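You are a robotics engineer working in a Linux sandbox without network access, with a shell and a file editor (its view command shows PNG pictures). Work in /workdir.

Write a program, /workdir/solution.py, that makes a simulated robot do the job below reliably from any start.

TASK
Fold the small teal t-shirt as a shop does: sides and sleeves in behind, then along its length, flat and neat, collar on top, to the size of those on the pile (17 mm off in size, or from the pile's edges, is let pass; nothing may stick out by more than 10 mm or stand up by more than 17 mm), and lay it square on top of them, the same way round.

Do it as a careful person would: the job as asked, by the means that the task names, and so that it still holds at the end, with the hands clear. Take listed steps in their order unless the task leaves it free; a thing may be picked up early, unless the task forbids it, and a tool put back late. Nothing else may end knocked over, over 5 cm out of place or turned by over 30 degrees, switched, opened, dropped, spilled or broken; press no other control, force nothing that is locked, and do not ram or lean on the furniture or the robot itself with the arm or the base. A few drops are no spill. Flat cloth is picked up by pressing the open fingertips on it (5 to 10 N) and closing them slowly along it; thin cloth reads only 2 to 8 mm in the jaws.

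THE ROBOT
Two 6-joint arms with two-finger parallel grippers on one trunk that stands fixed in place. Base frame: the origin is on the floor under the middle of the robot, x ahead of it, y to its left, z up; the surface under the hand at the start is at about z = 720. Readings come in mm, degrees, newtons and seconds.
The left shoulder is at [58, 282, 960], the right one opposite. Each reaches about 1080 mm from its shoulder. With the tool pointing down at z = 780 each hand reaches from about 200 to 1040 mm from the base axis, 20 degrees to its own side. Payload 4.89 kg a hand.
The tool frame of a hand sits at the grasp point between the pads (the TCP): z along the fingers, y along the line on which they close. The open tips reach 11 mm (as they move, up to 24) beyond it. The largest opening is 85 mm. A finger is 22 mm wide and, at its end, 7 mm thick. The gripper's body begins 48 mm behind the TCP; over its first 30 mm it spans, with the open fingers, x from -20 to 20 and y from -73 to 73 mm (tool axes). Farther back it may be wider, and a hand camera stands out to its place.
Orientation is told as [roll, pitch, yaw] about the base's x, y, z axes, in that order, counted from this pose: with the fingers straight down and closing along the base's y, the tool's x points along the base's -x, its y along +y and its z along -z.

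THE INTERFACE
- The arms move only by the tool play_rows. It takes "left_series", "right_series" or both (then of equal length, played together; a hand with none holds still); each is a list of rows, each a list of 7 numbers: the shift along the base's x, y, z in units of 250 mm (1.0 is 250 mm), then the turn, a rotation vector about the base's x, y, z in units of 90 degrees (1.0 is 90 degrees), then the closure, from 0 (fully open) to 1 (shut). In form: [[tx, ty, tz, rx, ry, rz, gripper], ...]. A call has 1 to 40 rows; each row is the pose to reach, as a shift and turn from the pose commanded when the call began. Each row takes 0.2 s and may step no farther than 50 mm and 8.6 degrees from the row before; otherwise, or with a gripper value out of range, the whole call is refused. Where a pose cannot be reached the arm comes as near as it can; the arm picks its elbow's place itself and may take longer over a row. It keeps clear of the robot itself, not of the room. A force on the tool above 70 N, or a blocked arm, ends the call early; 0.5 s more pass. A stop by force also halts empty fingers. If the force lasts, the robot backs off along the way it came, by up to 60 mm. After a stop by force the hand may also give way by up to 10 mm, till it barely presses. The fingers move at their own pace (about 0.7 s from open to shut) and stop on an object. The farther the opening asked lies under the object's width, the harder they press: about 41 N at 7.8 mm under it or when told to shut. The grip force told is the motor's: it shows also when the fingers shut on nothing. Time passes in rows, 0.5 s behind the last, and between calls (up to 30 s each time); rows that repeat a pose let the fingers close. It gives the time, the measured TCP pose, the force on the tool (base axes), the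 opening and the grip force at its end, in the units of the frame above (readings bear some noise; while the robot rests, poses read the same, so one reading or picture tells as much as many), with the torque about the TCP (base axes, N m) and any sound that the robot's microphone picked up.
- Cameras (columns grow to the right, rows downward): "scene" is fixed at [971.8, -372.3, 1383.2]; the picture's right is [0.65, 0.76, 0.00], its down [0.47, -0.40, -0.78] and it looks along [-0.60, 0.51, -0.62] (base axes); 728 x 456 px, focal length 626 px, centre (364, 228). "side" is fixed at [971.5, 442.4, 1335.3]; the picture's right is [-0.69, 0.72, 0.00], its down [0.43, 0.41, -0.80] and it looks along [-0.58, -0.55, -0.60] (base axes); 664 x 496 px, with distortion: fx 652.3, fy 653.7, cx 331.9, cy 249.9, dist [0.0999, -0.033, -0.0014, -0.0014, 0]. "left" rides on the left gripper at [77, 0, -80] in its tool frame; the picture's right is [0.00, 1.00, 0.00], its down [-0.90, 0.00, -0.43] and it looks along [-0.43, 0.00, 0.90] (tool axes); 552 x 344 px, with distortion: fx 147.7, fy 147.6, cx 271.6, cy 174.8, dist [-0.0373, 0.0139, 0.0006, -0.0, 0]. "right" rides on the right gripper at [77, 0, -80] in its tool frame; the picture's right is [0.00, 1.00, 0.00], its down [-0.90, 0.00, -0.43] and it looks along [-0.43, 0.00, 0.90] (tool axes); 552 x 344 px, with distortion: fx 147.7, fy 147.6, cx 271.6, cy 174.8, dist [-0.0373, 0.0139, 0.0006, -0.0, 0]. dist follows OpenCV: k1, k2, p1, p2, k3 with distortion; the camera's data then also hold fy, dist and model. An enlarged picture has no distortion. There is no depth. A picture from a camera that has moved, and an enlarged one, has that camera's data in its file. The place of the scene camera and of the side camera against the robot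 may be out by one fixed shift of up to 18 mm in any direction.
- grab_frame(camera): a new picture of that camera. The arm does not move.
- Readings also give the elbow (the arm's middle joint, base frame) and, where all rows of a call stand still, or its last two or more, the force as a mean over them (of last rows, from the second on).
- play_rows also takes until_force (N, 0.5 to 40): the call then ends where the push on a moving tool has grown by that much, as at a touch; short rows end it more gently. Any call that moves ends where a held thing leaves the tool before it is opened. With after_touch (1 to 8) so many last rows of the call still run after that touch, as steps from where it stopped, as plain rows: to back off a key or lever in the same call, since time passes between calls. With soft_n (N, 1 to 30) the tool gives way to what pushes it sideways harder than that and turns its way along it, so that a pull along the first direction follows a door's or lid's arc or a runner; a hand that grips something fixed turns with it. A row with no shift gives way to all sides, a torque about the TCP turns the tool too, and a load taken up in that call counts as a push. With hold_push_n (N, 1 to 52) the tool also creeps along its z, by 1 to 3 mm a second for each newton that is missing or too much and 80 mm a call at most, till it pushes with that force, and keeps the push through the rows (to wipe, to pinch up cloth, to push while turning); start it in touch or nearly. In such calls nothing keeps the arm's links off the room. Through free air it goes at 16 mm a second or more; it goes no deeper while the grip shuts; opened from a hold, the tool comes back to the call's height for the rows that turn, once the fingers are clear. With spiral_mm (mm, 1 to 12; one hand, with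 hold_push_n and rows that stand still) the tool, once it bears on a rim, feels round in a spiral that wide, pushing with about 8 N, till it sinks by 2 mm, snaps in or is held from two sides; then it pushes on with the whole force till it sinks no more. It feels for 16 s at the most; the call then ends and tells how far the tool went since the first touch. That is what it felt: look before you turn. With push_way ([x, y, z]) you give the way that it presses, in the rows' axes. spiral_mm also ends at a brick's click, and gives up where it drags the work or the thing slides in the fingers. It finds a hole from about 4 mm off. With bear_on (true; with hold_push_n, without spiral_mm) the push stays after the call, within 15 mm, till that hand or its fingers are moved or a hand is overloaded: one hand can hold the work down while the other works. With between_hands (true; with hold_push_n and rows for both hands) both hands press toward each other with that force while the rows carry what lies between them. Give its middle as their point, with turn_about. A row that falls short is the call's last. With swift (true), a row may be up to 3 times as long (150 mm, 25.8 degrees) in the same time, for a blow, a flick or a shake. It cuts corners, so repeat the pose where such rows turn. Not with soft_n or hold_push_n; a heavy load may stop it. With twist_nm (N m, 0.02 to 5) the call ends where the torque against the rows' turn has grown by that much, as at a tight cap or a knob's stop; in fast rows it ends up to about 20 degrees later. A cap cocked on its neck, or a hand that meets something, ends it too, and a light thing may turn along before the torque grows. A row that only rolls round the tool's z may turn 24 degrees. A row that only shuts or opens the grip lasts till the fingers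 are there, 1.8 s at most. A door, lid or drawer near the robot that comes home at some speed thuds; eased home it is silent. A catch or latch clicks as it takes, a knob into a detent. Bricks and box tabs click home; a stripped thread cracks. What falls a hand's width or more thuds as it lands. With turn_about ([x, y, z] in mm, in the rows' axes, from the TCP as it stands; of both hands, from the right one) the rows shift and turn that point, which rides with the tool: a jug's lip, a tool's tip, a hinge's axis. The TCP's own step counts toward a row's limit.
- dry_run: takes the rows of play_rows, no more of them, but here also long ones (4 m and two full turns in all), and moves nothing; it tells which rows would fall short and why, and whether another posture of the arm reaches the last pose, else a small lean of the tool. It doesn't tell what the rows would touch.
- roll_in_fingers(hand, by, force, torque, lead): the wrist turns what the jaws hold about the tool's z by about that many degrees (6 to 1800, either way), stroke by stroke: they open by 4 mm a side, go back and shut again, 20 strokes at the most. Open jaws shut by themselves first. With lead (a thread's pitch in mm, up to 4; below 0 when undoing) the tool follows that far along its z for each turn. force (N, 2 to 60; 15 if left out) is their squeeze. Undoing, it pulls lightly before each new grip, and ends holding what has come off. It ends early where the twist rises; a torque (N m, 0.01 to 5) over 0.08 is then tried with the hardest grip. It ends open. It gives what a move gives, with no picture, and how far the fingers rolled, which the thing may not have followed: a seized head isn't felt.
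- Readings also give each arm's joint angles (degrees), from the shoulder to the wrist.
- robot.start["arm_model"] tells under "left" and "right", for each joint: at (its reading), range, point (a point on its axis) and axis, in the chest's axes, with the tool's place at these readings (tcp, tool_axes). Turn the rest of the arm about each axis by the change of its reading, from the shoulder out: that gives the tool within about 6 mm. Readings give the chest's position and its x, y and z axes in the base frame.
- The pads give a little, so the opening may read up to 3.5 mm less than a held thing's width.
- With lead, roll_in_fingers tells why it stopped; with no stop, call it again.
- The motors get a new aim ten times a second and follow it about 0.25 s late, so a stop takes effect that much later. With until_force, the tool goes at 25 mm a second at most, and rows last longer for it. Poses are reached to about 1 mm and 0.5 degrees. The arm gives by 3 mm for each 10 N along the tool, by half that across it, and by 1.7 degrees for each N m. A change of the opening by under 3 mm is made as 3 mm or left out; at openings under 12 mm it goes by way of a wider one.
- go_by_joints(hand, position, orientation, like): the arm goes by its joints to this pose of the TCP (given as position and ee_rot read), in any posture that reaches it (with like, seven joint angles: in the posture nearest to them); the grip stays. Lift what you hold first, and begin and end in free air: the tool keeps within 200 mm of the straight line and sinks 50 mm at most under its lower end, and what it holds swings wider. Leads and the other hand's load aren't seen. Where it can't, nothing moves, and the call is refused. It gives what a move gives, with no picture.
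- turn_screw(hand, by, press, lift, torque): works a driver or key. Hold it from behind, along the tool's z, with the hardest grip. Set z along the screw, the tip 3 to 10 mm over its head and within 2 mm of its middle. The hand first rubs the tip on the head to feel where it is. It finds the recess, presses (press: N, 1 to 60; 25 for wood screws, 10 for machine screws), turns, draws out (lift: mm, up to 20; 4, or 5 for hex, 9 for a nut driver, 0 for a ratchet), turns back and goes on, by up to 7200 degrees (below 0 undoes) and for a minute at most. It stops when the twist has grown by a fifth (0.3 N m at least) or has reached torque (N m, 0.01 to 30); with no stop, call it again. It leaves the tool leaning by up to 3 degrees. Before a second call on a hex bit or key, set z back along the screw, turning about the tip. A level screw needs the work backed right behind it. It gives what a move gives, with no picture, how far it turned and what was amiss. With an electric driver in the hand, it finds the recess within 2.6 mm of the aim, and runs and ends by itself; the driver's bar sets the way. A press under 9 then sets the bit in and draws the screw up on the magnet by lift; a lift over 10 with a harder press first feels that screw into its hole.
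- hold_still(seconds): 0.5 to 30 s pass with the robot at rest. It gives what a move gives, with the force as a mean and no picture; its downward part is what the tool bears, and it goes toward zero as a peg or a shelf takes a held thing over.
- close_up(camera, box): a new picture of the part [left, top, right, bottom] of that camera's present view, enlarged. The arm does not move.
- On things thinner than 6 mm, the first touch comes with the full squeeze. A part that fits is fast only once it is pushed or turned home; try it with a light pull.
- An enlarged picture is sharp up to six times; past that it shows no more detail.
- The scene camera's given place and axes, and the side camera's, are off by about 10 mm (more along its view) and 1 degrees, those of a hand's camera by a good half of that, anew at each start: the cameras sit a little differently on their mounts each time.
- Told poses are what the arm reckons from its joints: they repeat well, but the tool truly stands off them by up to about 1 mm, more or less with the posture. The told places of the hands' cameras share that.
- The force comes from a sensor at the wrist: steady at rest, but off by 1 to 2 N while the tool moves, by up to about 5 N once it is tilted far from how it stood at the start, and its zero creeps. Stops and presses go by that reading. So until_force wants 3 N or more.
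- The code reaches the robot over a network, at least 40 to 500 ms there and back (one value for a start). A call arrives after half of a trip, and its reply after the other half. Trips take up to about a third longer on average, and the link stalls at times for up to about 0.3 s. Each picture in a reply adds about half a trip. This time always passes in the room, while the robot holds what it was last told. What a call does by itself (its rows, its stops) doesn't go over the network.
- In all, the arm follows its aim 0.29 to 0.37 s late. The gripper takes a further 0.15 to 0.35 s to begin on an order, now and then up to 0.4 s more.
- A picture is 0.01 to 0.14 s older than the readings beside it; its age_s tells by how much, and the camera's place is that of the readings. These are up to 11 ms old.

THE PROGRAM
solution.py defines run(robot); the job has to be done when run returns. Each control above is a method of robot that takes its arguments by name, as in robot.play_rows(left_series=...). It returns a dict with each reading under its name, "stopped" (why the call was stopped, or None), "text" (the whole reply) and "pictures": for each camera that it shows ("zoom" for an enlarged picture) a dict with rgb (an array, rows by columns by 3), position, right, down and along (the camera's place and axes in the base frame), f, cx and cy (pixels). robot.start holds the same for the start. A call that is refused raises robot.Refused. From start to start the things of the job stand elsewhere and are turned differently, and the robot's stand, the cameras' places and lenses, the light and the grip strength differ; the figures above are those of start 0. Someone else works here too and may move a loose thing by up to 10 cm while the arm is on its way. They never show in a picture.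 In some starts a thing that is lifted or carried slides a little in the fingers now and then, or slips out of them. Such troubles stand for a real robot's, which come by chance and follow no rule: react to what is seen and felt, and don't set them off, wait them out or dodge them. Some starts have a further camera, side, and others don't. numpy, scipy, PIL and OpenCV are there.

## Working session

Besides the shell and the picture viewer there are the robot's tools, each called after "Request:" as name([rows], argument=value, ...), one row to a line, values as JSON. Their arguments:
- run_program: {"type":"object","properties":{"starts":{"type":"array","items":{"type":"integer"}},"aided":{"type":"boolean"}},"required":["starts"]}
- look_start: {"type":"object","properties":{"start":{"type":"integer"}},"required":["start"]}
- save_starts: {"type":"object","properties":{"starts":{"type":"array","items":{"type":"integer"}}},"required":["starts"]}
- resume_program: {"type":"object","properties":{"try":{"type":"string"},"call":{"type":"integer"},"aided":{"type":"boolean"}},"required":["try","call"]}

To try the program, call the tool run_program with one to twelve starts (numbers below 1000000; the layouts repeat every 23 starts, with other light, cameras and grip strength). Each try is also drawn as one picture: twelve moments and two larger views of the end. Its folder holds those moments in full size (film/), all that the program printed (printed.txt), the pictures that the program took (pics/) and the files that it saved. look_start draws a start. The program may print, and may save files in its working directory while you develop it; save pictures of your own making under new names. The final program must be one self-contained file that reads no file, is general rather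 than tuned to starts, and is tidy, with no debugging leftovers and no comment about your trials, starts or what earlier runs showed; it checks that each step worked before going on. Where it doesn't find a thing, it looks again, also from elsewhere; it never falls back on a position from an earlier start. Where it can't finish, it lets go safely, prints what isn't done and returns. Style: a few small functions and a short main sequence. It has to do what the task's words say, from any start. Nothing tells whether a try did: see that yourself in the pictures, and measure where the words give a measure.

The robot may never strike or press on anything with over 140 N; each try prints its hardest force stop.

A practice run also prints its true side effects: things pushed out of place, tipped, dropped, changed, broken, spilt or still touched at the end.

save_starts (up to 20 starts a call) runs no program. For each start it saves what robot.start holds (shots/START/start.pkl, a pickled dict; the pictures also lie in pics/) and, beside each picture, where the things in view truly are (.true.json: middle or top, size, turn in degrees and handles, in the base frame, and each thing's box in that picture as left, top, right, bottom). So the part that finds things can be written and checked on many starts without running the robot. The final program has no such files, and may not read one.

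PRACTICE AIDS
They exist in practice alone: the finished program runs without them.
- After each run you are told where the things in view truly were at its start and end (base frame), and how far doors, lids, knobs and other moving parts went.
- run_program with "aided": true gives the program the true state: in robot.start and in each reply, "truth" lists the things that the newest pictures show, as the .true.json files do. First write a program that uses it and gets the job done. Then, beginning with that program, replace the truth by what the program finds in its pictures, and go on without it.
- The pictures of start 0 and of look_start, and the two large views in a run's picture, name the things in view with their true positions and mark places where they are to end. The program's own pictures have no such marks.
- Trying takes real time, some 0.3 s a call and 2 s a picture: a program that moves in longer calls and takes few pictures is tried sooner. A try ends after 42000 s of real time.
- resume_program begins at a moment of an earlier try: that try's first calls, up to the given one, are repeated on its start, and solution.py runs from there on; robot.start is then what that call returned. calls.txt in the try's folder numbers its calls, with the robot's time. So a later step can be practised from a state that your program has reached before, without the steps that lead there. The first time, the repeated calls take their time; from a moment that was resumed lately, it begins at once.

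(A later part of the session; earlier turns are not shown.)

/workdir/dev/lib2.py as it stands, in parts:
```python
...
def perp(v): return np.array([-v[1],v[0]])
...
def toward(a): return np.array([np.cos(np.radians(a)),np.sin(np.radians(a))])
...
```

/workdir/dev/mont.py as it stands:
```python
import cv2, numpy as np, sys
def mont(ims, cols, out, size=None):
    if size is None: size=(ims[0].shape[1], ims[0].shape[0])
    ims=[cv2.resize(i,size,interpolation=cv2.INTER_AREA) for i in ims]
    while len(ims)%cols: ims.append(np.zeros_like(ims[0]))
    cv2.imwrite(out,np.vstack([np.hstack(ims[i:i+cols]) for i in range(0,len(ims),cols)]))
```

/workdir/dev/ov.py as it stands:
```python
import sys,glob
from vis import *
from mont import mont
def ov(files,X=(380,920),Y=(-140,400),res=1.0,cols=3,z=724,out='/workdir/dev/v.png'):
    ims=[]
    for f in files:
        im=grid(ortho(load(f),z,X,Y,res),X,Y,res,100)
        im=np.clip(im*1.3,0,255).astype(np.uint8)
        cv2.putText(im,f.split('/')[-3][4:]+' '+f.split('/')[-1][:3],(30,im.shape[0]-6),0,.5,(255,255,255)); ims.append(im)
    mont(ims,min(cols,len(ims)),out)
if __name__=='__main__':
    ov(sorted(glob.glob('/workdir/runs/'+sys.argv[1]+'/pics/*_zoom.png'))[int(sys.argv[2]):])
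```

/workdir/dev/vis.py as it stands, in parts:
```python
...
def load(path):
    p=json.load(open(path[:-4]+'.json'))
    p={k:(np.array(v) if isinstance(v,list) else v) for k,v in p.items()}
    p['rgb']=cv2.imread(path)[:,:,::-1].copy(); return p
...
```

View /workdir/dev/v.png

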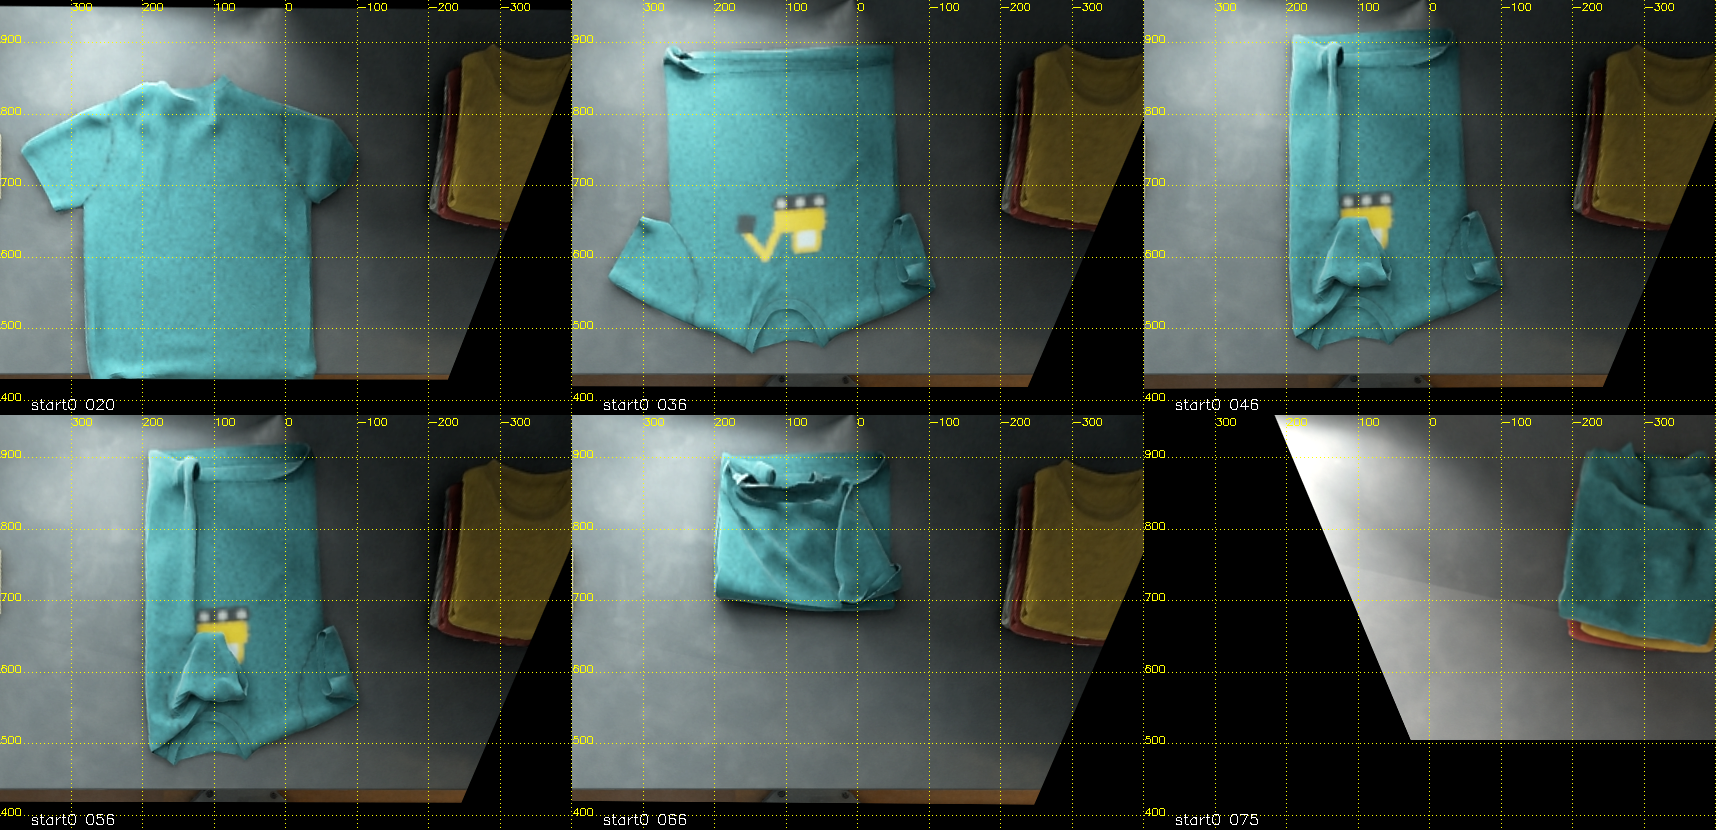

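```bash
cd /workdir/dev; cat e1.py; cut -c1-200 ../runs/008_start23/log.txt; cat > t1.py <<'E'
from ov import *
ov(sorted(glob.glob('/workdir/runs/008_*/pics/009_zoom.png')),X=(380,960),Y=(-200,420),res=1.4,cols=4)
E
python t1.py; ls ../runs/008_start23/pics ../runs/007_start23/pics
```

```text
PARK={'left':[520,400,1050],'right':[520,-300,1050]}
def look(b,x=660,y=123):
    W={'left':[(b.pos('left')*[1,1,0]+[0,0,max(830,b.pos('left')[2])],),([x,y,1100],rz(0),0),()],'right':[(b.pos('right')*[1,1,0]+[0,0,max(830,b.pos('right')[2])],),(PARK['right'],rz(0),0),()]}
    b.way(W,tag='look')
    b.pic('left',[130,24,422,208]); b.pic('side')
def down(b,h,p,y1,w,z0,tag):
    o='left' if h=='right' else 'right'
    b.way({h:[([*p,810+z0],rz(y1),1-w/85),([*p,762+z0],),([*p,tipz(w)+z0],),()],o:[(PARK[o],rz(0),0),(),(),()]},step=[48,48,11,48],tag=tag+' down')
    b.pic(h)
def fold(b,h,p,ax,q,ax2,hgt,zend,w=30,z0=0,tilt=20,tag='',pref=None):
    p=np.array(p,float);q=np.array(q,float)
    y1=yaw_for(h,ax,pref); y2=yaw_for(h,ax2,y1)
    down(b,h,p,y1,w,z0,tag)
    d=unit(q-p); T=lambda t:Rot.from_rotvec(np.radians(t)*np.array([-d[1],d[0],0]))
    rows=[(np.array([*p,tipz(w)+z0]),rz(y1),1)]
    n=max(6,int(np.linalg.norm(q-p)/24))
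    for k in range(1,n+1):
        a=np.pi*k/n; s=(1-np.cos(a))/2*.5+k/n*.5
        R=T(tilt*k/n)*rz(y1+(y2-y1)*k/n)
        tip=np.array([*(p+(q-p)*s),722+z0+(zend-z0)*k/n+hgt*np.sin(a)])
        R=lean(h,tip+[0,0,24],R)
        rows.append((tip+R.apply([0,0,24]),R,1))
    b.path({h:rows},tag=tag+' fold')
    b.pic('side')
    e=b.pos(h); R=b.rot(h)
    b.way({h:[(None,None,.65),(e+[*(d*25),25],lean(h,e+[*(d*25),25],R)),(e+[*(d*25),70],lean(h,e+[*(d*25),70],R))]},tag=tag+' open')
def run(robot):
    b=Bot(robot)
    fold(b,'left',(450,268),(0,1),(450,166),(0,1),40,10,tag='Lhem')
    look(b)
    fold(b,'left',(728,349),(0.49,-0.87),(728,98),(0.49,0.87),95,12,tag='Lsleeve')
    fold(b,'right',(450,-31),(0,1),(450,80),(0,1),40,10,tag='Rhem')
    look(b)
    fold(b,'left',(745,-86),(0,1),(735,150),(0,1),95,18,tag='Rsleeve')
    look(b)
    fold(b,'left',(434,123),(1,0),(800,123),(1,0),150,24,w=36,tilt=15,tag='length',pref=-90)
    look(b)
    x=622
    down(b,'right',(x+14,123),90,50,0,'carry')
    b.way({'right':[(None,None,1),([x+30,123,830],),([x+110,123,1010],lean('right',[x+110,123,1010],rz(90))),([700,0,1060],rz(45))]},step=35,tag='lift')
    b.pic('side'); b.pic('scene')
    c=np.array([754,-290.]); a=np.array([np.cos(np.radians(-7)),np.sin(np.radians(-7))])
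    P=lambda s,z:[*(c+a*s),z]
    W=lambda s,z:(P(s,z),lean('right',P(s,z),rz(-97)))
    b.way({'right':[W(150,1060)]},tag='turn'); b.pic('right')
    b.way({'right':[W(170,980),W(100,890),W(0,835),W(-105,812)]},step=30,tag='lay'); b.pic('side')
    b.way({'right':[(None,None,.55),W(-125,840),W(-125,900),([740,-290,1080],rz(0),0),()]},tag='open')
    b.pic('right',[156,30,396,200]); b.pic('side')
[    0s t=0.0] start  l:[ 522  302 1022] [0 0 0] F[0.0, 0.0, 0.0] w85.2 r:[ 531 -179 1047] [0 0 0] F[0.0, 0.0, 0.0] w85.2
      T [[716, 13, 721], [699, 78, 721], [688, 119, 725], [743, -65, 721]] neck [732.0, 135.0, 721.0] open 0.24 top 793.0
1 {'left': ((700, 150), -15), 'right': ((770, -80), 15)} table a
[   74s t=3.4] p1 down  l:[700 150 747] [  0   0 -15] F[0.2, -0.4, 5.7] w45.1 r:[770 -80 745] [ 0  0 15] F[-0.5, -0.1, 1.4] w45.1
      T [[716, 13, 721], [699, 78, 721], [688, 119, 720], [737, -70, 721]] neck [734.0, 142.0, 722.0] open 0.25 top 787.0
[  668s t=11.7] lift  l:[ 429  220 1190] [  0   0 -15] F[0.2, 0.0, -0.1] w2.9 r:[ 430  -21 1190] [ 0  0 15] F[-0.4, 0.7, -0.3] w2.9
      T [[337, -28, 888], [388, 132, 764], [387, 290, 965], [416, -37, 1142]] neck [454.0, 215.0, 1166.0] open 0.17 top 1187.0
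[  738s t=13.4] stretch stopped in row 6 (right hand): the force on the tool changed by as muc l:[ 429  236 1190] [  0   0 -15] F[0.2, -3.2, 0.4] w2.9 r:[ 430  -35 1190] [ 0  0 15] F[0.3, 3.0, 0.0] w3
      T [[371, -45, 884], [407, 119, 773], [390, 302, 963], [418, -36, 1141]] neck [453.0, 225.0, 1166.0] open 0.14 top 1187.0
d 263.0
[  893s t=17.3] lay  l:[920 231 765] [  0   0 -15] F[0.6, -0.6, 0.8] w2.9 r:[919 -31 765] [  2 -12  15] F[-0.1, 1.1, 0.4] w2.9
      T [[632, -71, 741], [554, 178, 722], [736, 315, 735], [897, -33, 721]] neck [945.0, 223.0, 741.0] open 0.76 top 761.0
[  961s t=21.6] look  l:[ 680  100 1130] [0 0 0] F[1.2, 1.0, 0.5] w85.2 r:[ 559 -260 1000] [0 0 0] F[0.0, 0.2, -0.2] w85.2
      T [[632, -73, 740], [554, 178, 722], [736, 315, 735], [899, -34, 721]] neck [952.0, 206.0, 729.0] open 0.78 top 758.0
      T [[632, -73, 740], [554, 178, 722], [736, 315, 735], [899, -34, 721]] neck [952.0, 206.0, 729.0] open 0.78 top 758.0
[ 1011s t=26.0] p2 down  l:[575 163 745] [  0   0 -73] F[0.5, 0.1, 2.0] w44.9 r:[640 -49 745] [  0   0 107] F[-0.1, -0.4, 1.2] w45.6
      T [[635, -69, 744], [556, 180, 722], [736, 315, 735], [899, -34, 721]] neck [951.0, 206.0, 729.0] open 0.78 top 758.0
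[ 1242s t=31.5] lift  l:[ 881  211 1200] [ 20  -5 -91] F[0.5, 0.7, -0.7] w3.1 r:[ 880  -11 1200] [-30 -14  94] F[0.7, -0.6, 0.0] w3.1
      T [[876, -33, 1192], [883, 226, 1169], [884, 234, 843], [980, 21, 861]] neck [970.0, 117.0, 792.0] open 0.17 top 1202.0
[ 1299s t=33.2] stretch stopped in row 6 (left hand): the force on the tool changed by as much l:[ 881  228 1199] [ 20  -5 -91] F[-0.6, -2.0, 1.2] w3.1 r:[ 879  -28 1200] [-30 -14  94] F[0.3, 0.8, 0.3
      T [[876, -50, 1191], [882, 238, 1169], [834, 225, 848], [969, -9, 857]] neck [904.0, 121.0, 790.0] open 0.13 top 1201.0
d 248.39999999999998
      T [[876, -50, 1191], [882, 238, 1169], [835, 226, 848], [969, -5, 858]] neck [906.0, 120.0, 790.0] open 0.13 top 1201.0
[ 1455s t=37.5] lay  l:[449 224 757] [  0   0 -90] F[1.0, -0.7, 0.5] w3.1 r:[450 -24 756] [ 0  0 90] F[0.4, 0.8, 0.7] w3.1
      T [[443, -46, 756], [442, 238, 727], [717, 241, 721], [771, 9, 752]] neck [812.0, 127.0, 730.0] open 0.69 top 766.0
[ 1518s t=41.8] look  l:[ 680  100 1131] [0 0 0] F[1.6, 1.1, 0.6] w85.2 r:[ 560 -261 1000] [0 0 0] F[0.0, 0.2, 0.0] w85.2
      T [[426, -42, 741], [420, 230, 720], [717, 241, 721], [772, 9, 751]] neck [813.0, 126.0, 729.0] open 0.72 top 765.0
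      T [[426, -42, 741], [420, 230, 720], [717, 241, 721], [772, 9, 751]] neck [813.0, 126.0, 729.0] open 0.72 top 765.0
../runs/007_start23/pics:
000_left.json
000_left.png
000_right.json
000_right.png
000_scene.json
000_scene.png
000_side.json
000_side.png
006_scene.json
006_scene.png
007_side.json
007_side.png
008_left.json
008_left.png
013_zoom.json
013_zoom.png
014_scene.json
014_scene.png
015_zoom.json
015_zoom.png

../runs/008_start23/pics:
000_left.json
000_left.png
000_right.json
000_right.png
000_scene.json
000_scene.png
000_side.json
000_side.png
008_zoom.json
008_zoom.png
014_side.json
014_side.png
018_zoom.json
018_zoom.png
```

View /workdir/dev/v.png

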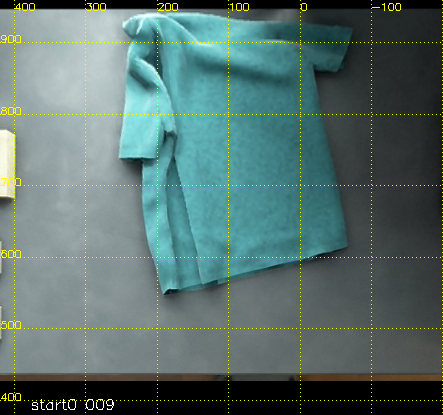

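```bash
cd /workdir/dev; cat > t1.py <<'E'
from ov import *
F=[sorted(glob.glob(d+'/pics/*_zoom.png')) for d in sorted(glob.glob('/workdir/runs/008_*'))]
ov([f[0] for f in F if f],X=(380,960),Y=(-200,420),res=1.8,cols=6,out='v.png')
ov([f[1] for f in F if len(f)>1],X=(380,960),Y=(-200,420),res=1.8,cols=6,out='v2.png')
E
python t1.py; for d in ../runs/008_*; do echo $d; sed -n 3p $d/log.txt; grep '^d ' $d/log.txt | tr '\n' ' '; echo; done; tail -45 ../runs/008_start0/solution.py
```

```text
../runs/008_start0
0 {'left': ((700, 140), -90), 'right': ((775, -60), 90)} edge a
d 260.3 d 234.89999999999998 
../runs/008_start115
5 {'left': ((705, 145), -50), 'right': ((780, -70), 45)} table c
d 260.7 d 178.7 
../runs/008_start138
6 {'left': ((700, 140), -90), 'right': ((775, -60), 90)} edge d
d 262.5 d 279.4 
../runs/008_start161
7 {'left': ((700, 150), -15), 'right': ((770, -80), 15)} table d
d 260.7 d 228.6 
../runs/008_start184
8 {'left': ((705, 145), -50), 'right': ((780, -70), 45)} edge e
d 259.4 d 204.4 
../runs/008_start207
9 {'left': ((700, 140), -90), 'right': ((775, -60), 90)} table e
d 262.0 d 210.6 
../runs/008_start23
1 {'left': ((700, 150), -15), 'right': ((770, -80), 15)} table a
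d 263.0 d 248.39999999999998 
../runs/008_start230
10 {'left': ((700, 150), -15), 'right': ((770, -80), 15)} edge a
d 258.1 d 256.2 
../runs/008_start253
11 {'left': ((705, 145), -50), 'right': ((780, -70), 45)} table a
d 262.7 d 254.10000000000002 
../runs/008_start46
2 {'left': ((705, 145), -50), 'right': ((780, -70), 45)} edge b
d 260.1 d 303.5732905407702 
../runs/008_start69
3 {'left': ((700, 140), -90), 'right': ((775, -60), 90)} table b
d 261.1 d 226.79999999999998 
../runs/008_start92
4 {'left': ((700, 150), -15), 'right': ((770, -80), 15)} edge c
d 258.4 d 177.79999999999998 
def tipz(w): return float(np.interp(w,[0,30,47,65,85],[746.5,745.8,744.5,740.5,733]))
IDS=[547,522,670,591,557,546,630,676,665,552,622,661]
def grab(b,G,w,tag):
    b.way({h:[([*G[h][0],830],rz(G[h][1]),1-w/85),([*G[h][0],765],),([*G[h][0],tipz(w)],),()] for h in HANDS},step=[48,48,11,48],tag=tag+' down')
def stretch(b,x,z,y0,d,extra,R):
    P=lambda h,d:[x,y0+SG[h]*d/2,z]
    b.way({h:[(P(h,d+extra),)] for h in HANDS},step=5,tag='stretch',until_force=3)
    return b.pos('left')[1]-b.pos('right')[1]-8
def look(b,y0):
    b.way({'left':[(None,None,0.55),(b.pos('left')+[0,0,70],lean('left',b.pos('left')+[0,0,70],b.rot('left')),.55),([680,y0,1130],rz(0),0),()],'right':[(None,None,0.55),(b.pos('right')+[0,0,70],lean('right',b.pos('right')+[0,0,70],b.rot('right')),.55),([560,-260,1000],rz(0),0),()]},tag='look')
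    b.pic('left',[156,30,396,200])
def run(robot):
    b=Bot(robot)
    k=IDS.index(int(robot.start['left_position'][0])); y0=100
    G=[{'left':((700,140),-90),'right':((775,-60),90)},{'left':((700,150),-15),'right':((770,-80),15)},{'left':((705,145),-50),'right':((780,-70),45)}][k%3]
    edge=k%2==0
    pin=['a','b','c','d','e','a'][k//2]
    note(k,G,'edge' if edge else 'table',pin)
    grab(b,G,45,'p1')
    d=np.linalg.norm(np.array(G['left'][0])-G['right'][0]); x0=430
    R={h:rz(G[h][1]) for h in HANDS}
    P=lambda h,x,z:[x,y0+SG[h]*d/2,z]
    W=lambda h,x,z:(P(h,x,z),lean(h,P(h,x,z),R[h]))
    b.way({h:[(None,None,1),([*G[h][0],830],),(P(h,x0,1190),)] for h in HANDS},tag='lift')
    d=stretch(b,x0,1190,y0,d,90,R); note('d',d)
    if edge: b.way({h:[W(h,350,1100),W(h,370,850),W(h,480,780),W(h,900,765)] for h in HANDS},tag='lay')
    else: b.way({h:[W(h,470,1130),W(h,700,850),W(h,800,780),W(h,920,765)] for h in HANDS},tag='lay')
    look(b,y0)
    c=np.array(b.truth['own_corners'])[:2,:2]; c=c[np.argsort(-c[:,1])]
    u=unit(c[0]-c[1]); n=np.array([u[1],-u[0]])
    w,inn,along,ang={'a':(45,15,20,0),'b':(30,10,18,0),'c':(40,30,20,0),'d':(40,16,16,45),'e':(40,15,15,90)}[pin]
    G={}
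    for h,p in zip(HANDS,c):
        a=np.radians(ang); ax=n*np.cos(a)-SG[h]*u*np.sin(a)
        G[h]=(p+n*inn-SG[h]*u*along,yaw_for(h,ax))
    grab(b,G,w,'p2')
    d=np.linalg.norm(G['left'][0]-G['right'][0])
    R={h:rz(-(90-ang)*SG[h]) for h in HANDS}
    x0=880
    b.way({h:[(None,None,1),([*G[h][0],800],),W(h,680,1050),W(h,x0,1200)] for h in HANDS},tag='lift')
    d=stretch(b,x0,1200,y0,d,90,R); note('d',d)
    b.pic('side')
    if k>=10: b.path({h:[(P(h,x0+dx,1200),b.rot(h),1) for dx in [-60,20,-60,20,0,0]] for h in HANDS},tag='shake',swift=True)
    b.way({h:[W(h,930,1150),W(h,900,1080),W(h,680,830),W(h,560,770),W(h,450,756)] for h in HANDS},tag='lay')
    look(b,y0)
```

View /workdir/dev/v.png

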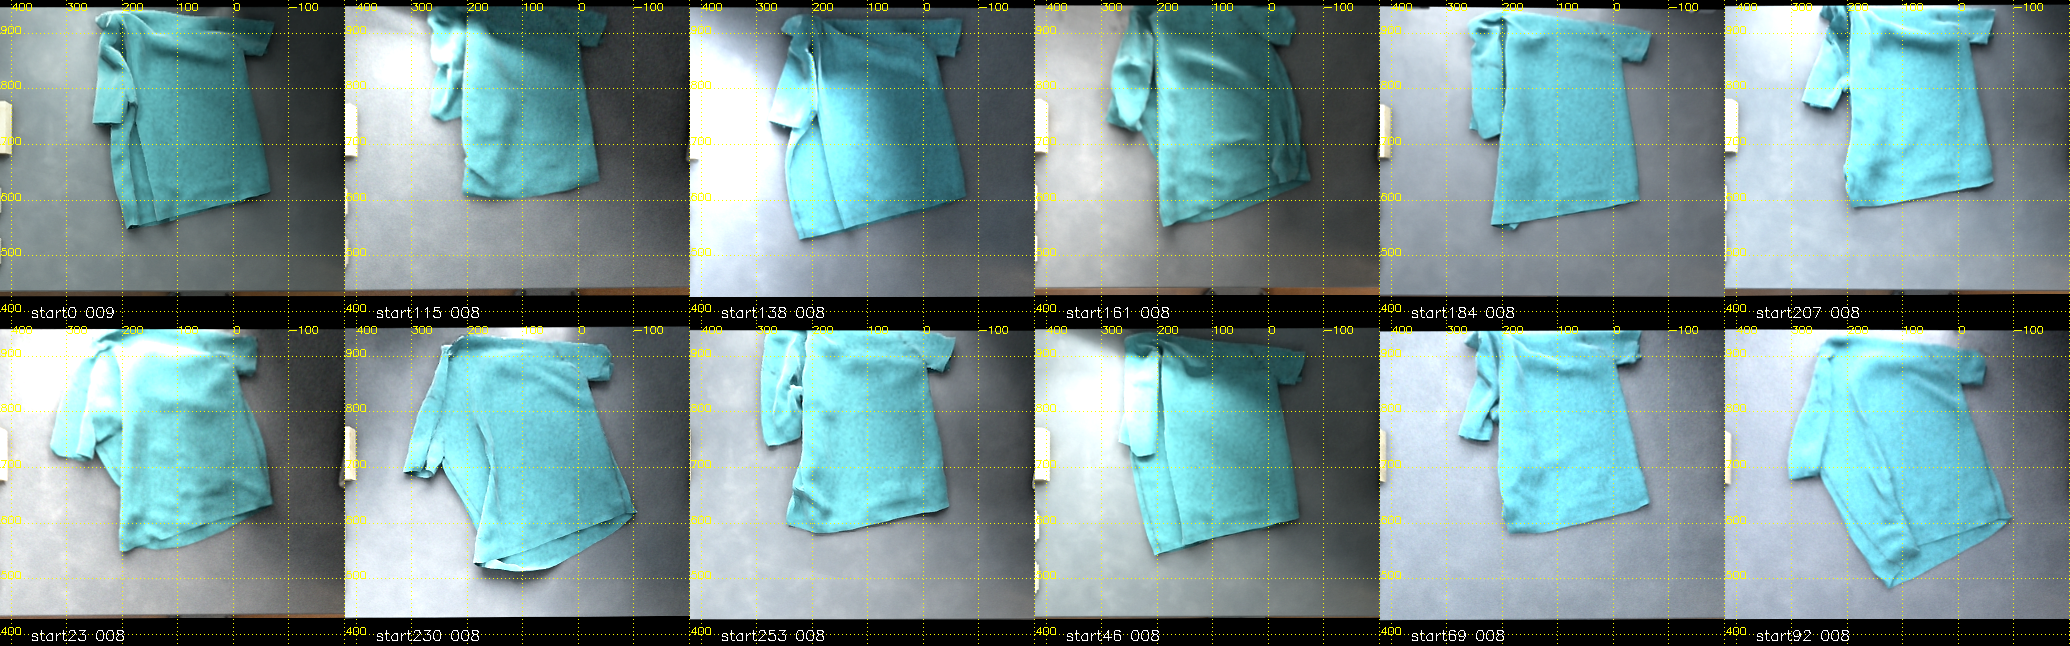

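View /workdir/dev/v2.png

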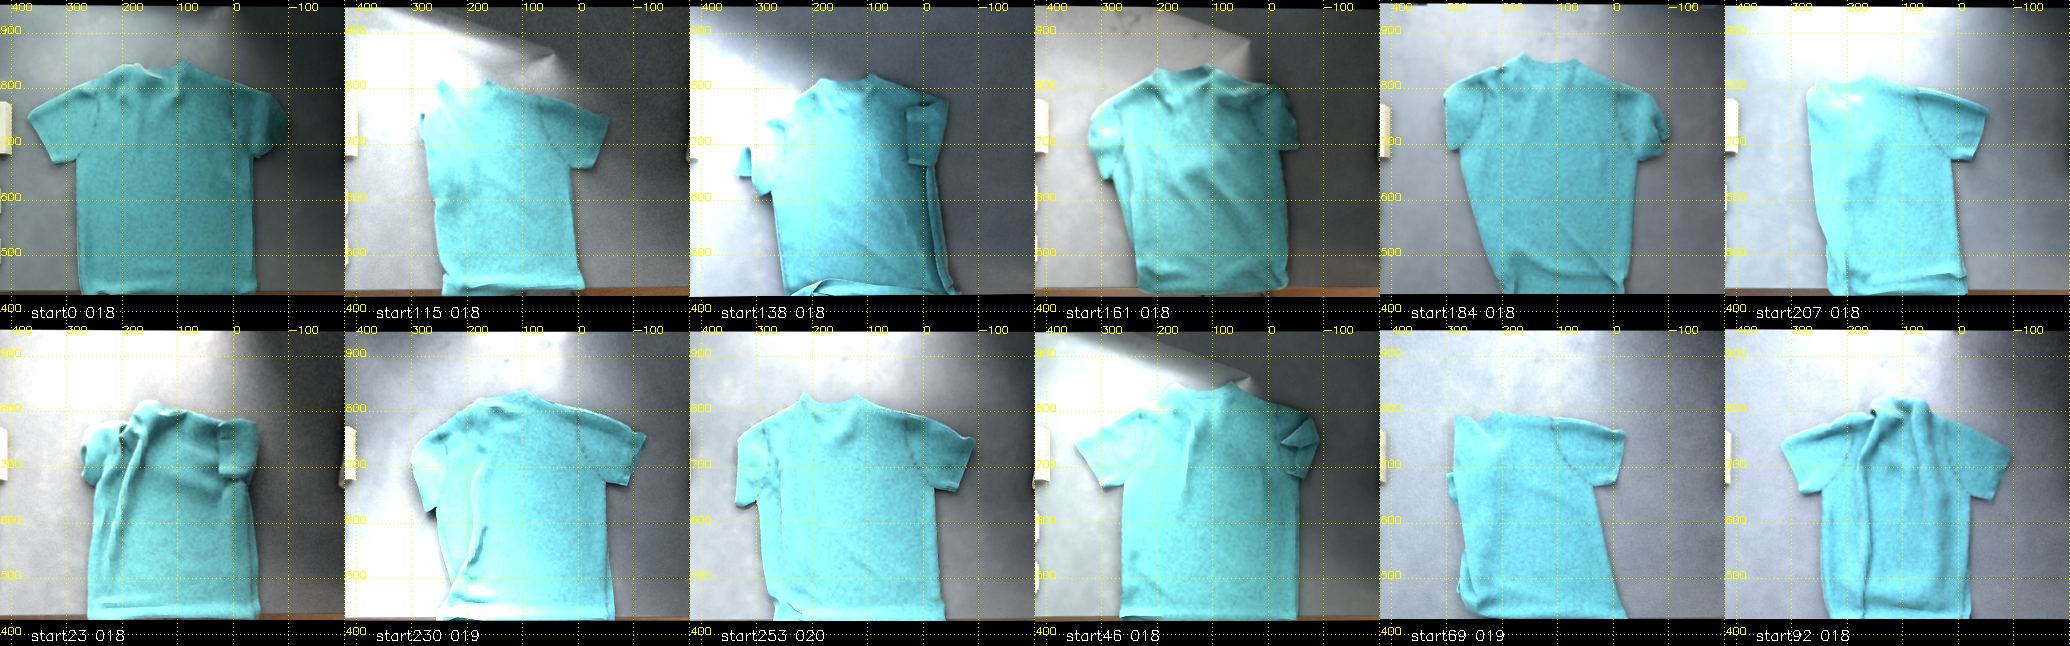

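```bash
cd /workdir/dev; cat > t1.py <<'E'
import json,glob,numpy as np,pickle
exec(open('lib2.py').read())
L={}
for s in range(23):
    T={}
    for f in glob.glob(f'../shots/{s}/pics/*.true.json'):
        for t in json.load(open(f))['things']: T[(t['name'],tuple(t['centre']))]=t
    pile=sorted([t for t in T.values() if 'folded' in t['name']],key=lambda t:-t['centre'][2])
    heap=[t for t in T.values() if 'teal' in t['name']][0]
    pan=sorted([t for t in T.values() if 'raised' in t['name']],key=lambda t:t['centre'][0])
    ph=[t for t in T.values() if 'holder' in t['name']]
    hd=pan[0]['yaw']+90; R=np.array([toward(hd),perp(toward(hd))])
    o=np.array(pan[0]['centre'][:2])-np.array([505,475])@R
    toT=lambda p:R@(np.array(p[:2])-o)
    p=pile[0]; c=toT(p['centre']); y=p['yaw']+90-hd
    st=pickle.load(open(f'../shots/{s}/start.pkl','rb'))
    print(s,'hd',hd,'o',o.round(),'heapT',toT(heap['centre']).round(),'z',heap['own_corners'][0][2],'pileT',c.round(),'yaw',y,p['size'],p['foot_top_z'],len(pile),'redge',(c-94*perp(toward(y))).round(),'base',p['centre'][:2],'Ldist',round(np.linalg.norm(np.array(p['centre'][:2])-[60,420])),list(st['pictures']))
    L[s]=dict(hd=hd,o=o,pile=pile,heap=heap,things=list(T.values()))
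pickle.dump(L,open('layouts.pkl','wb'))
E
python t1.py; cat > t2.py <<'E'
import cv2
from mont import mont
mont([cv2.imread('../runs/012_start0/pics/'+f+'.png') for f in ['062_side','067_side','071_side','076_side','072_right','075_zoom']],3,'v.png')
E
python t2.py
```

```text
0 hd 0.0 o [0. 0.] heapT [700.  25.] z 721.0 pileT [ 754. -290.] yaw -7.0 [189.0, 229.0, 21.0] [762.0, 782.0] 3 redge [ 743. -383.] base [754.0, -290.0] Ldist 993 ['scene', 'right', 'left', 'side']
1 hd 0.0 o [-50. -50.] heapT [719.   0.] z 721.0 pileT [ 605. -254.] yaw -3.0 [189.0, 229.0, 21.0] [762.0, 782.0] 3 redge [ 600. -348.] base [555.0, -304.0] Ldist 877 ['scene', 'right', 'left', 'side']
2 hd 0.0 o [-50.  50.] heapT [697. -14.] z 721.0 pileT [ 644. -293.] yaw 2.0 [189.0, 229.0, 21.0] [762.0, 782.0] 3 redge [ 647. -387.] base [594.0, -243.0] Ldist 851 ['scene', 'right', 'left', 'side']
3 hd 0.0 o [0. 0.] heapT [656.  61.] z 721.0 pileT [ 639. -298.] yaw -4.0 [189.0, 229.0, 21.0] [762.0, 782.0] 3 redge [ 632. -392.] base [639.0, -298.0] Ldist 922 ['scene', 'right', 'left', 'side']
4 hd 0.0 o [ 100. -100.] heapT [633.  13.] z 721.0 pileT [ 657. -242.] yaw -6.0 [189.0, 229.0, 21.0] [762.0, 782.0] 3 redge [ 647. -335.] base [757.0, -342.0] Ldist 1033 ['scene', 'right', 'left', 'side']
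5 hd 0.0 o [ 0. 50.] heapT [641. -26.] z 721.0 pileT [ 769. -244.] yaw -17.0 [189.0, 229.0, 21.0] [762.0, 782.0] 3 redge [ 742. -334.] base [769.0, -194.0] Ldist 938 ['scene', 'right', 'left', 'side']
6 hd 0.0 o [  0. 100.] heapT [717.   9.] z 721.0 pileT [ 756. -204.] yaw -4.0 [189.0, 229.0, 21.0] [762.0, 782.0] 3 redge [ 749. -298.] base [756.0, -104.0] Ldist 871 ['scene', 'right', 'left', 'side']
7 hd 0.0 o [100.   0.] heapT [711.  45.] z 721.0 pileT [ 742. -223.] yaw 9.0 [189.0, 229.0, 21.0] [762.0, 782.0] 3 redge [ 757. -316.] base [842.0, -223.0] Ldist 1012 ['scene', 'right', 'left', 'side']
8 hd 0.0 o [-50. 100.] heapT [726.  81.] z 721.0 pileT [ 736. -273.] yaw 6.0 [189.0, 229.0, 21.0] [762.0, 782.0] 3 redge [ 746. -366.] base [686.0, -173.0] Ldist 862 ['scene', 'right', 'left', 'side']
9 hd 0.0 o [100. 150.] heapT [705. 102.] z 721.0 pileT [ 724. -280.] yaw 11.0 [189.0, 229.0, 21.0] [762.0, 782.0] 3 redge [ 742. -372.] base [824.0, -130.0] Ldist 941 ['scene', 'right', 'left', 'side']
10 hd -45.0 o [106.  35.] heapT [705.  67.] z 721.0 pileT [ 728. -285.] yaw 9.0 [189.0, 229.0, 21.0] [762.0, 782.0] 3 redge [ 742. -378.] base [419.0, -681.0] Ldist 1158 ['scene', 'right', 'left', 'side']
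11 hd 0.0 o [-100. -200.] heapT [698.  51.] z 721.0 pileT [ 763. -303.] yaw -5.0 [189.0, 229.0, 21.0] [762.0, 782.0] 3 redge [ 755. -397.] base [663.0, -503.0] Ldist 1103 ['scene', 'right', 'left', 'side']
12 hd 0.0 o [ 50. -50.] heapT [710.  61.] z 721.0 pileT [ 702. -287.] yaw 14.0 [189.0, 229.0, 21.0] [762.0, 782.0] 3 redge [ 725. -378.] base [752.0, -337.0] Ldist 1026 ['scene', 'right', 'left', 'side']
13 hd 0.0 o [150.  50.] heapT [634.  41.] z 721.0 pileT [ 657. -278.] yaw 31.0 [189.0, 229.0, 21.0] [762.0, 782.0] 3 redge [ 705. -359.] base [807.0, -228.0] Ldist 989 ['scene', 'right', 'left', 'side']
14 hd 0.0 o [-50.  50.] heapT [735. -25.] z 721.0 pileT [ 623. -290.] yaw 10.0 [189.0, 229.0, 21.0] [762.0, 782.0] 3 redge [ 639. -383.] base [573.0, -240.0] Ldist 836 ['scene', 'right', 'left', 'side']
15 hd 0.0 o [  0. 150.] heapT [719.  -3.] z 721.0 pileT [ 707. -229.] yaw 33.0 [189.0, 229.0, 21.0] [762.0, 782.0] 3 redge [ 758. -308.] base [707.0, -79.0] Ldist 817 ['scene', 'right', 'left', 'side']
16 hd 0.0 o [ 0. 50.] heapT [655.  86.] z 721.0 pileT [ 690. -253.] yaw 20.0 [189.0, 229.0, 21.0] [762.0, 782.0] 3 redge [ 722. -341.] base [690.0, -203.0] Ldist 886 ['scene', 'right', 'left', 'side']
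17 hd 0.0 o [ -50. -150.] heapT [645.  36.] z 721.0 pileT [ 689. -234.] yaw -27.0 [189.0, 229.0, 21.0] [762.0, 782.0] 3 redge [ 646. -318.] base [639.0, -384.0] Ldist 991 ['scene', 'right', 'left', 'side']
18 hd -45.0 o [-35.  35.] heapT [694.  22.] z 721.0 pileT [ 716. -220.] yaw 1.0 [189.0, 229.0, 21.0] [762.0, 782.0] 3 redge [ 718. -314.] base [316.0, -627.0] Ldist 1078 ['scene', 'right', 'left', 'side']
19 hd 0.0 o [   0. -100.] heapT [643.   4.] z 721.0 pileT [ 757. -314.] yaw -3.0 [189.0, 229.0, 21.0] [762.0, 782.0] 3 redge [ 752. -408.] base [757.0, -414.0] Ldist 1087 ['scene', 'right', 'left', 'side']Traceback (most recent call last):
  File "/workdir/dev/t1.py", line 12, in <module>
    hd=pan[0]['yaw']+90; R=np.array([toward(hd),perp(toward(hd))])
       ~~~^^^
IndexError: list index out of range
```

View /workdir/dev/v.png

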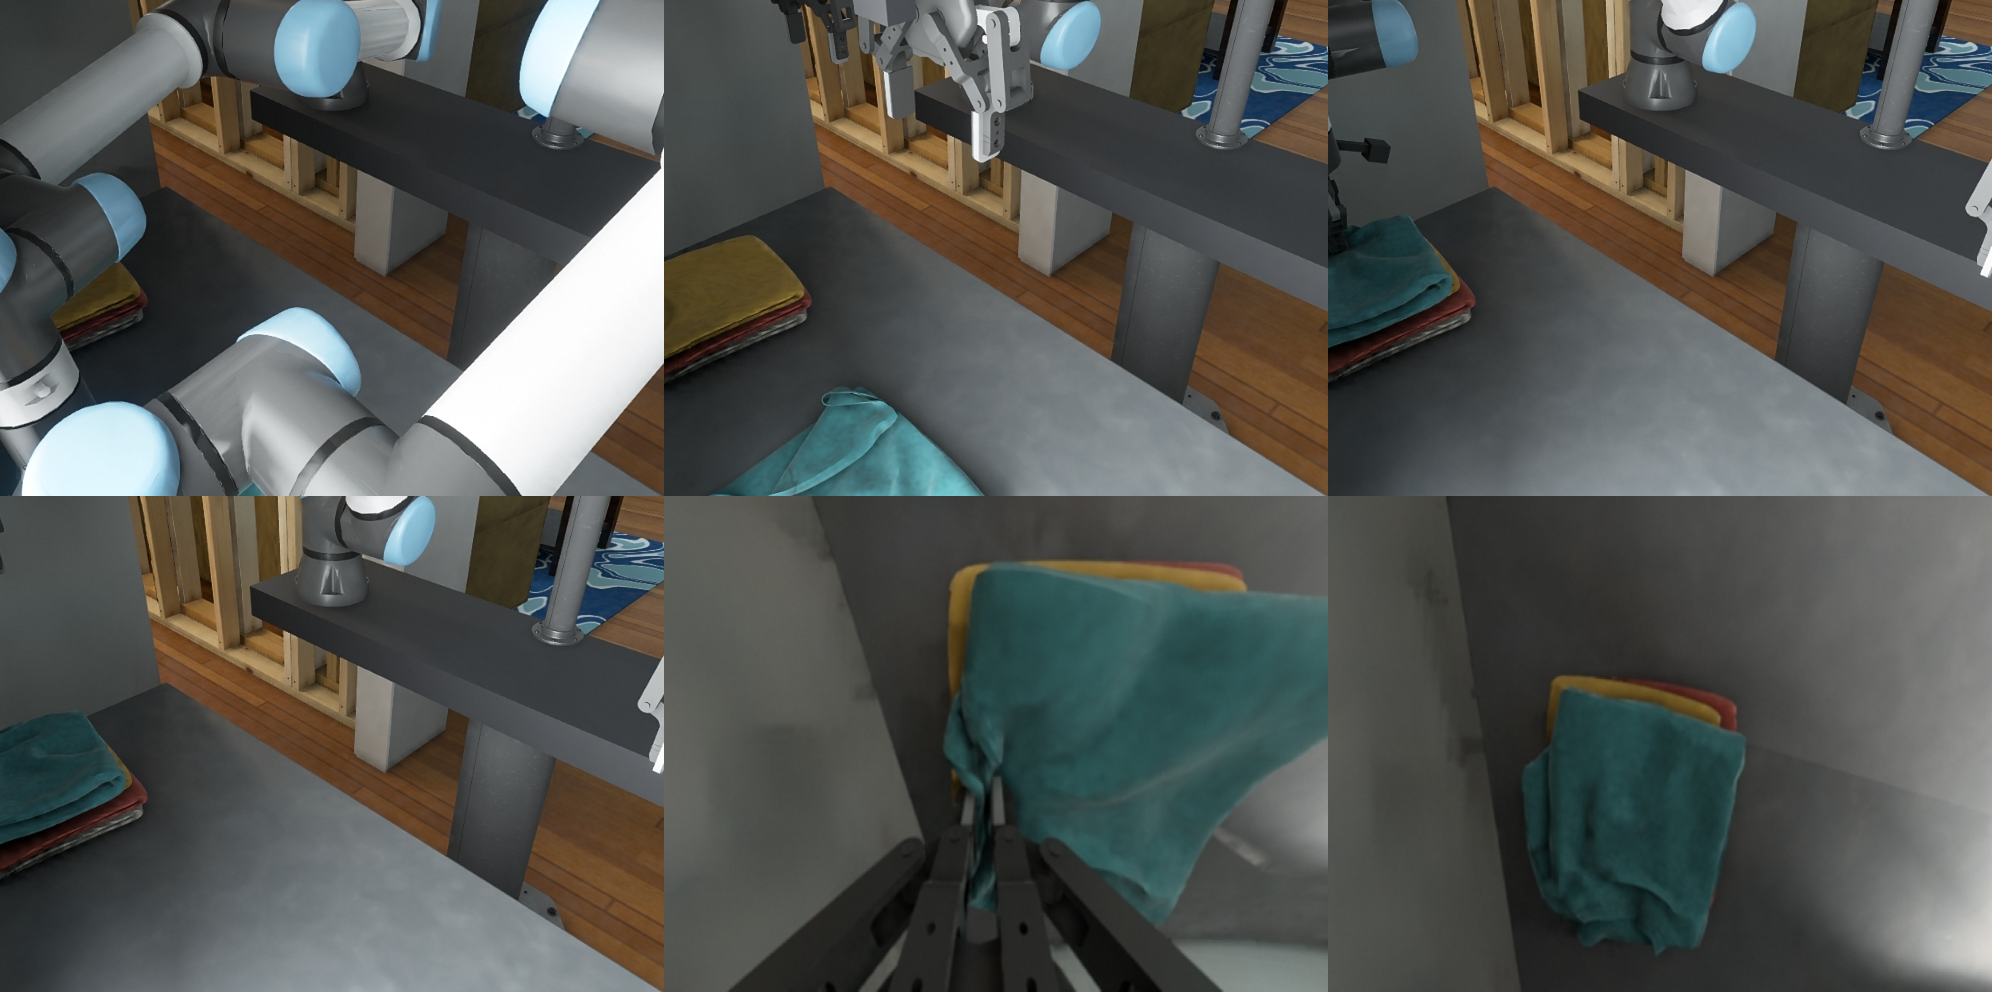

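```bash
cd /workdir/dev; cat > t2.py <<'E'
from ov import *
F=sorted(glob.glob('/workdir/runs/010_*/pics/*_zoom.png'))[2:]+sorted(glob.glob('/workdir/runs/009_*/pics/*_zoom.png'))[2:]+sorted(glob.glob('/workdir/runs/011_*/pics/*_zoom.png'))[2:]
ov(F,X=(380,960),Y=(-160,400),res=1.6,cols=5,out='v.png')
E
python t2.py; for r in 009 010 011; do echo == $r; tail -22 ../runs/${r}_start0/solution.py | cut -c1-170 | grep -n "fold(" ; done
```

```text
== 009
15:    fold(b,'left',(728,349),(0.49,-0.87),(728,98),(0.49,0.87),95,14,tag='Lsleeve')
17:    fold(b,'left',(462,271),(0,1),(462,173),(0,1),40,12,tag='Lhem')
19:    fold(b,'right',(745,-86),(0,1),(735,150),(0,1),95,20,tag='Rsleeve')
21:    fold(b,'right',(462,-30),(0,1),(462,73),(0,1),40,12,tag='Rhem')
== 010
3:    fold(b,'left',(450,268),(0,1),(450,166),(0,1),40,10,tag='Lhem')
5:    fold(b,'left',(728,349),(0.49,-0.87),(728,98),(0.49,0.87),95,12,tag='Lsleeve')
6:    fold(b,'right',(450,-31),(0,1),(450,80),(0,1),40,10,tag='Rhem')
8:    fold(b,'left',(745,-86),(0,1),(735,150),(0,1),95,18,tag='Rsleeve')
10:    fold(b,'left',(434,123),(1,0),(800,123),(1,0),150,24,w=36,tilt=15,tag='length',pref=-90)
== 011
10:        fold(b,J,{far:9,near:12+5*k},'side'+far,T=T,tilt=12); look(b)
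15:    fold(b,J,{h:16 for h in HANDS},'length',tilt=10,T=T); look(b)
```

View /workdir/dev/v.png

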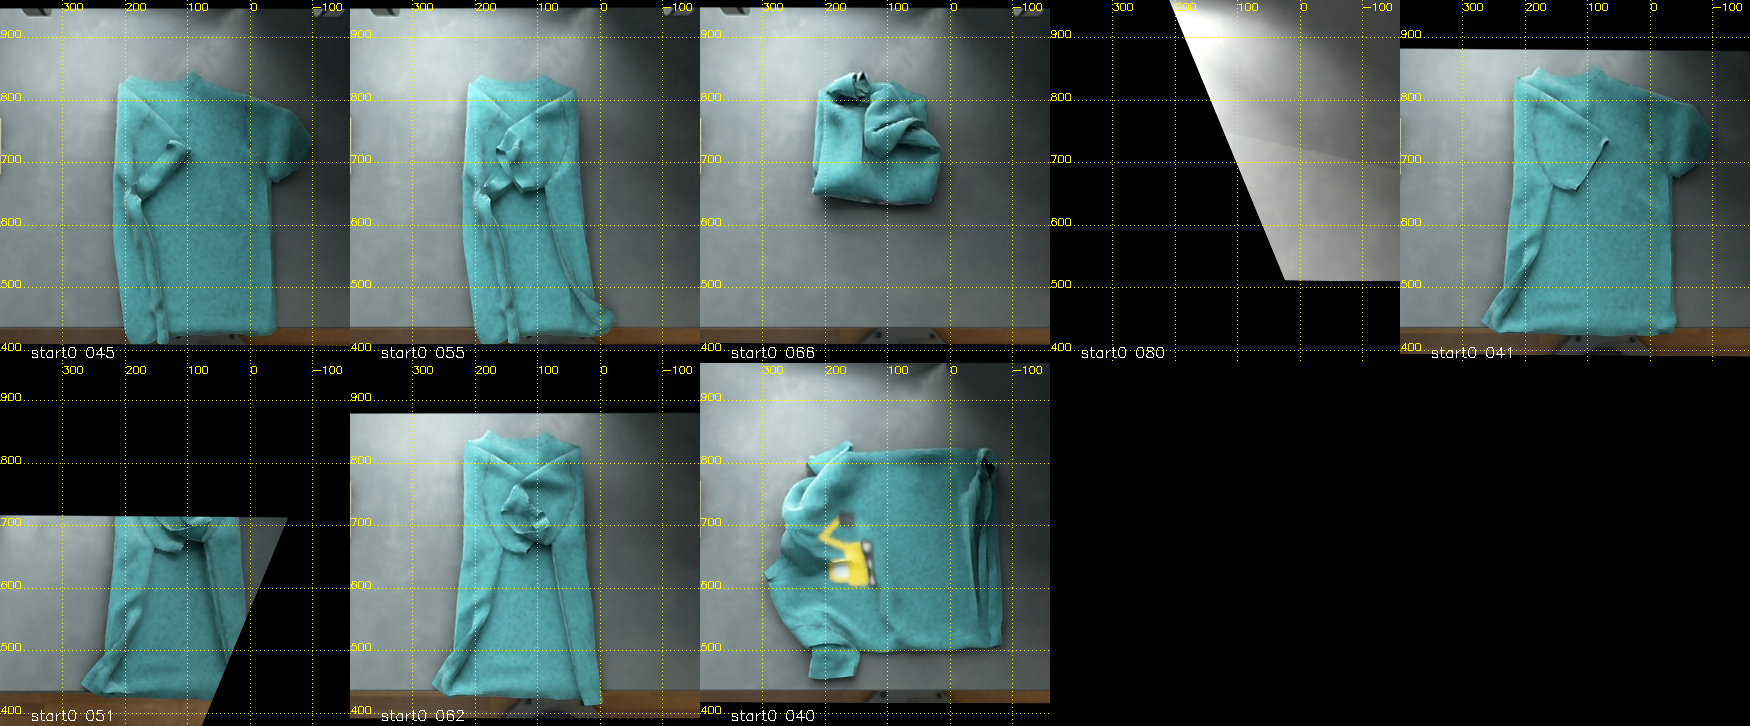

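```bash
cd /workdir/dev; cat ../runs/013_start0/pics/002_zoom.json; echo; cat ../runs/013_start0/pics/003_left.json; echo; cat ../runs/013_start0/calls.txt | head -24 | cut -c1-120; cat > t1.py <<'E'
import glob,cv2,numpy as np
from mont import mont
ims=[]
for s in (0,13):
    for f in sorted(glob.glob(f'../runs/013_start{s}/pics/*zoom.png')): ims.append(cv2.resize(cv2.imread(f),(400,250)))
mont(ims,4,'v.png')
E
python t1.py; python -c "
import pickle;s=pickle.load(open('../shots/0/start.pkl','rb'));print({k:(v if k!='rgb' else v.shape) for k,v in s['pictures']['left'].items()}); print(s.keys())"
```

```text
{"position": [499.4, 230.1, 1229.3], "right": [-0.1367, 0.9906, 0.0014], "down": [0.9629, 0.1325, 0.2352], "along": [0.2328, 0.0336, -0.9719], "f": 248.3, "cx": 268.4, "cy": 288.9, "age_s": 0.047}
{"position": [499.3, 230.2, 1229.4], "right": [-0.1367, 0.9906, 0.0012], "down": [0.9629, 0.1325, 0.2353], "along": [0.2329, 0.0334, -0.9719], "f": 147.7, "cx": 271.6, "cy": 174.8, "fy": 147.6, "dist": [-0.0373, 0.0139, 0.0006, -0.0, 0], "model": "radial", "age_s": 0.045}
1 1.6 s play_rows
2 1.9 s close_up
3 2.3 s grab_frame
4 2.7 s close_up
5 3.1 s grab_frame
6 6.0 s play_rows
7 6.3 s close_up
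8 6.7 s grab_frame
9 7.1 s close_up
10 7.5 s grab_frame
11 10.5 s play_rows
12 10.8 s close_up
13 11.3 s close_up
14 14.2 s play_rows
15 14.5 s close_up
16 15.0 s close_up
17 17.9 s play_rows
18 18.1 s dry_run
19 18.5 s dry_run
20 18.8 s dry_run
21 19.2 s dry_run
22 19.5 s dry_run
23 19.8 s dry_run
24 20.1 s dry_run
{'position': array([ 470.9,  277.1, 1147.9]), 'right': array([0.0011, 1.    , 0.001 ]), 'down': array([ 0.9027, -0.0015,  0.4304]), 'along': array([ 4.304e-01,  3.000e-04, -9.027e-01]), 'f': 147.7, 'cx': 271.6, 'cy': 174.8, 'fy': 147.6, 'dist': array([-0.0373,  0.0139,  0.0006, -0.    ,  0.    ]), 'model': 'radial', 'age_s': 0.022, 'rgb': (344, 552, 3)}
dict_keys(['stopped', 'text', 't', 'left_position', 'left_ee_rot', 'left_force', 'left_moment', 'left_grip_width', 'left_grip_force', 'left_joint angles', 'left_elbow', 'right_position', 'right_ee_rot', 'right_force', 'right_moment', 'right_grip_width', 'right_grip_force', 'right_joint angles', 'right_elbow', 'chest position', 'chest axes', 'pictures', 'arm_model'])
```

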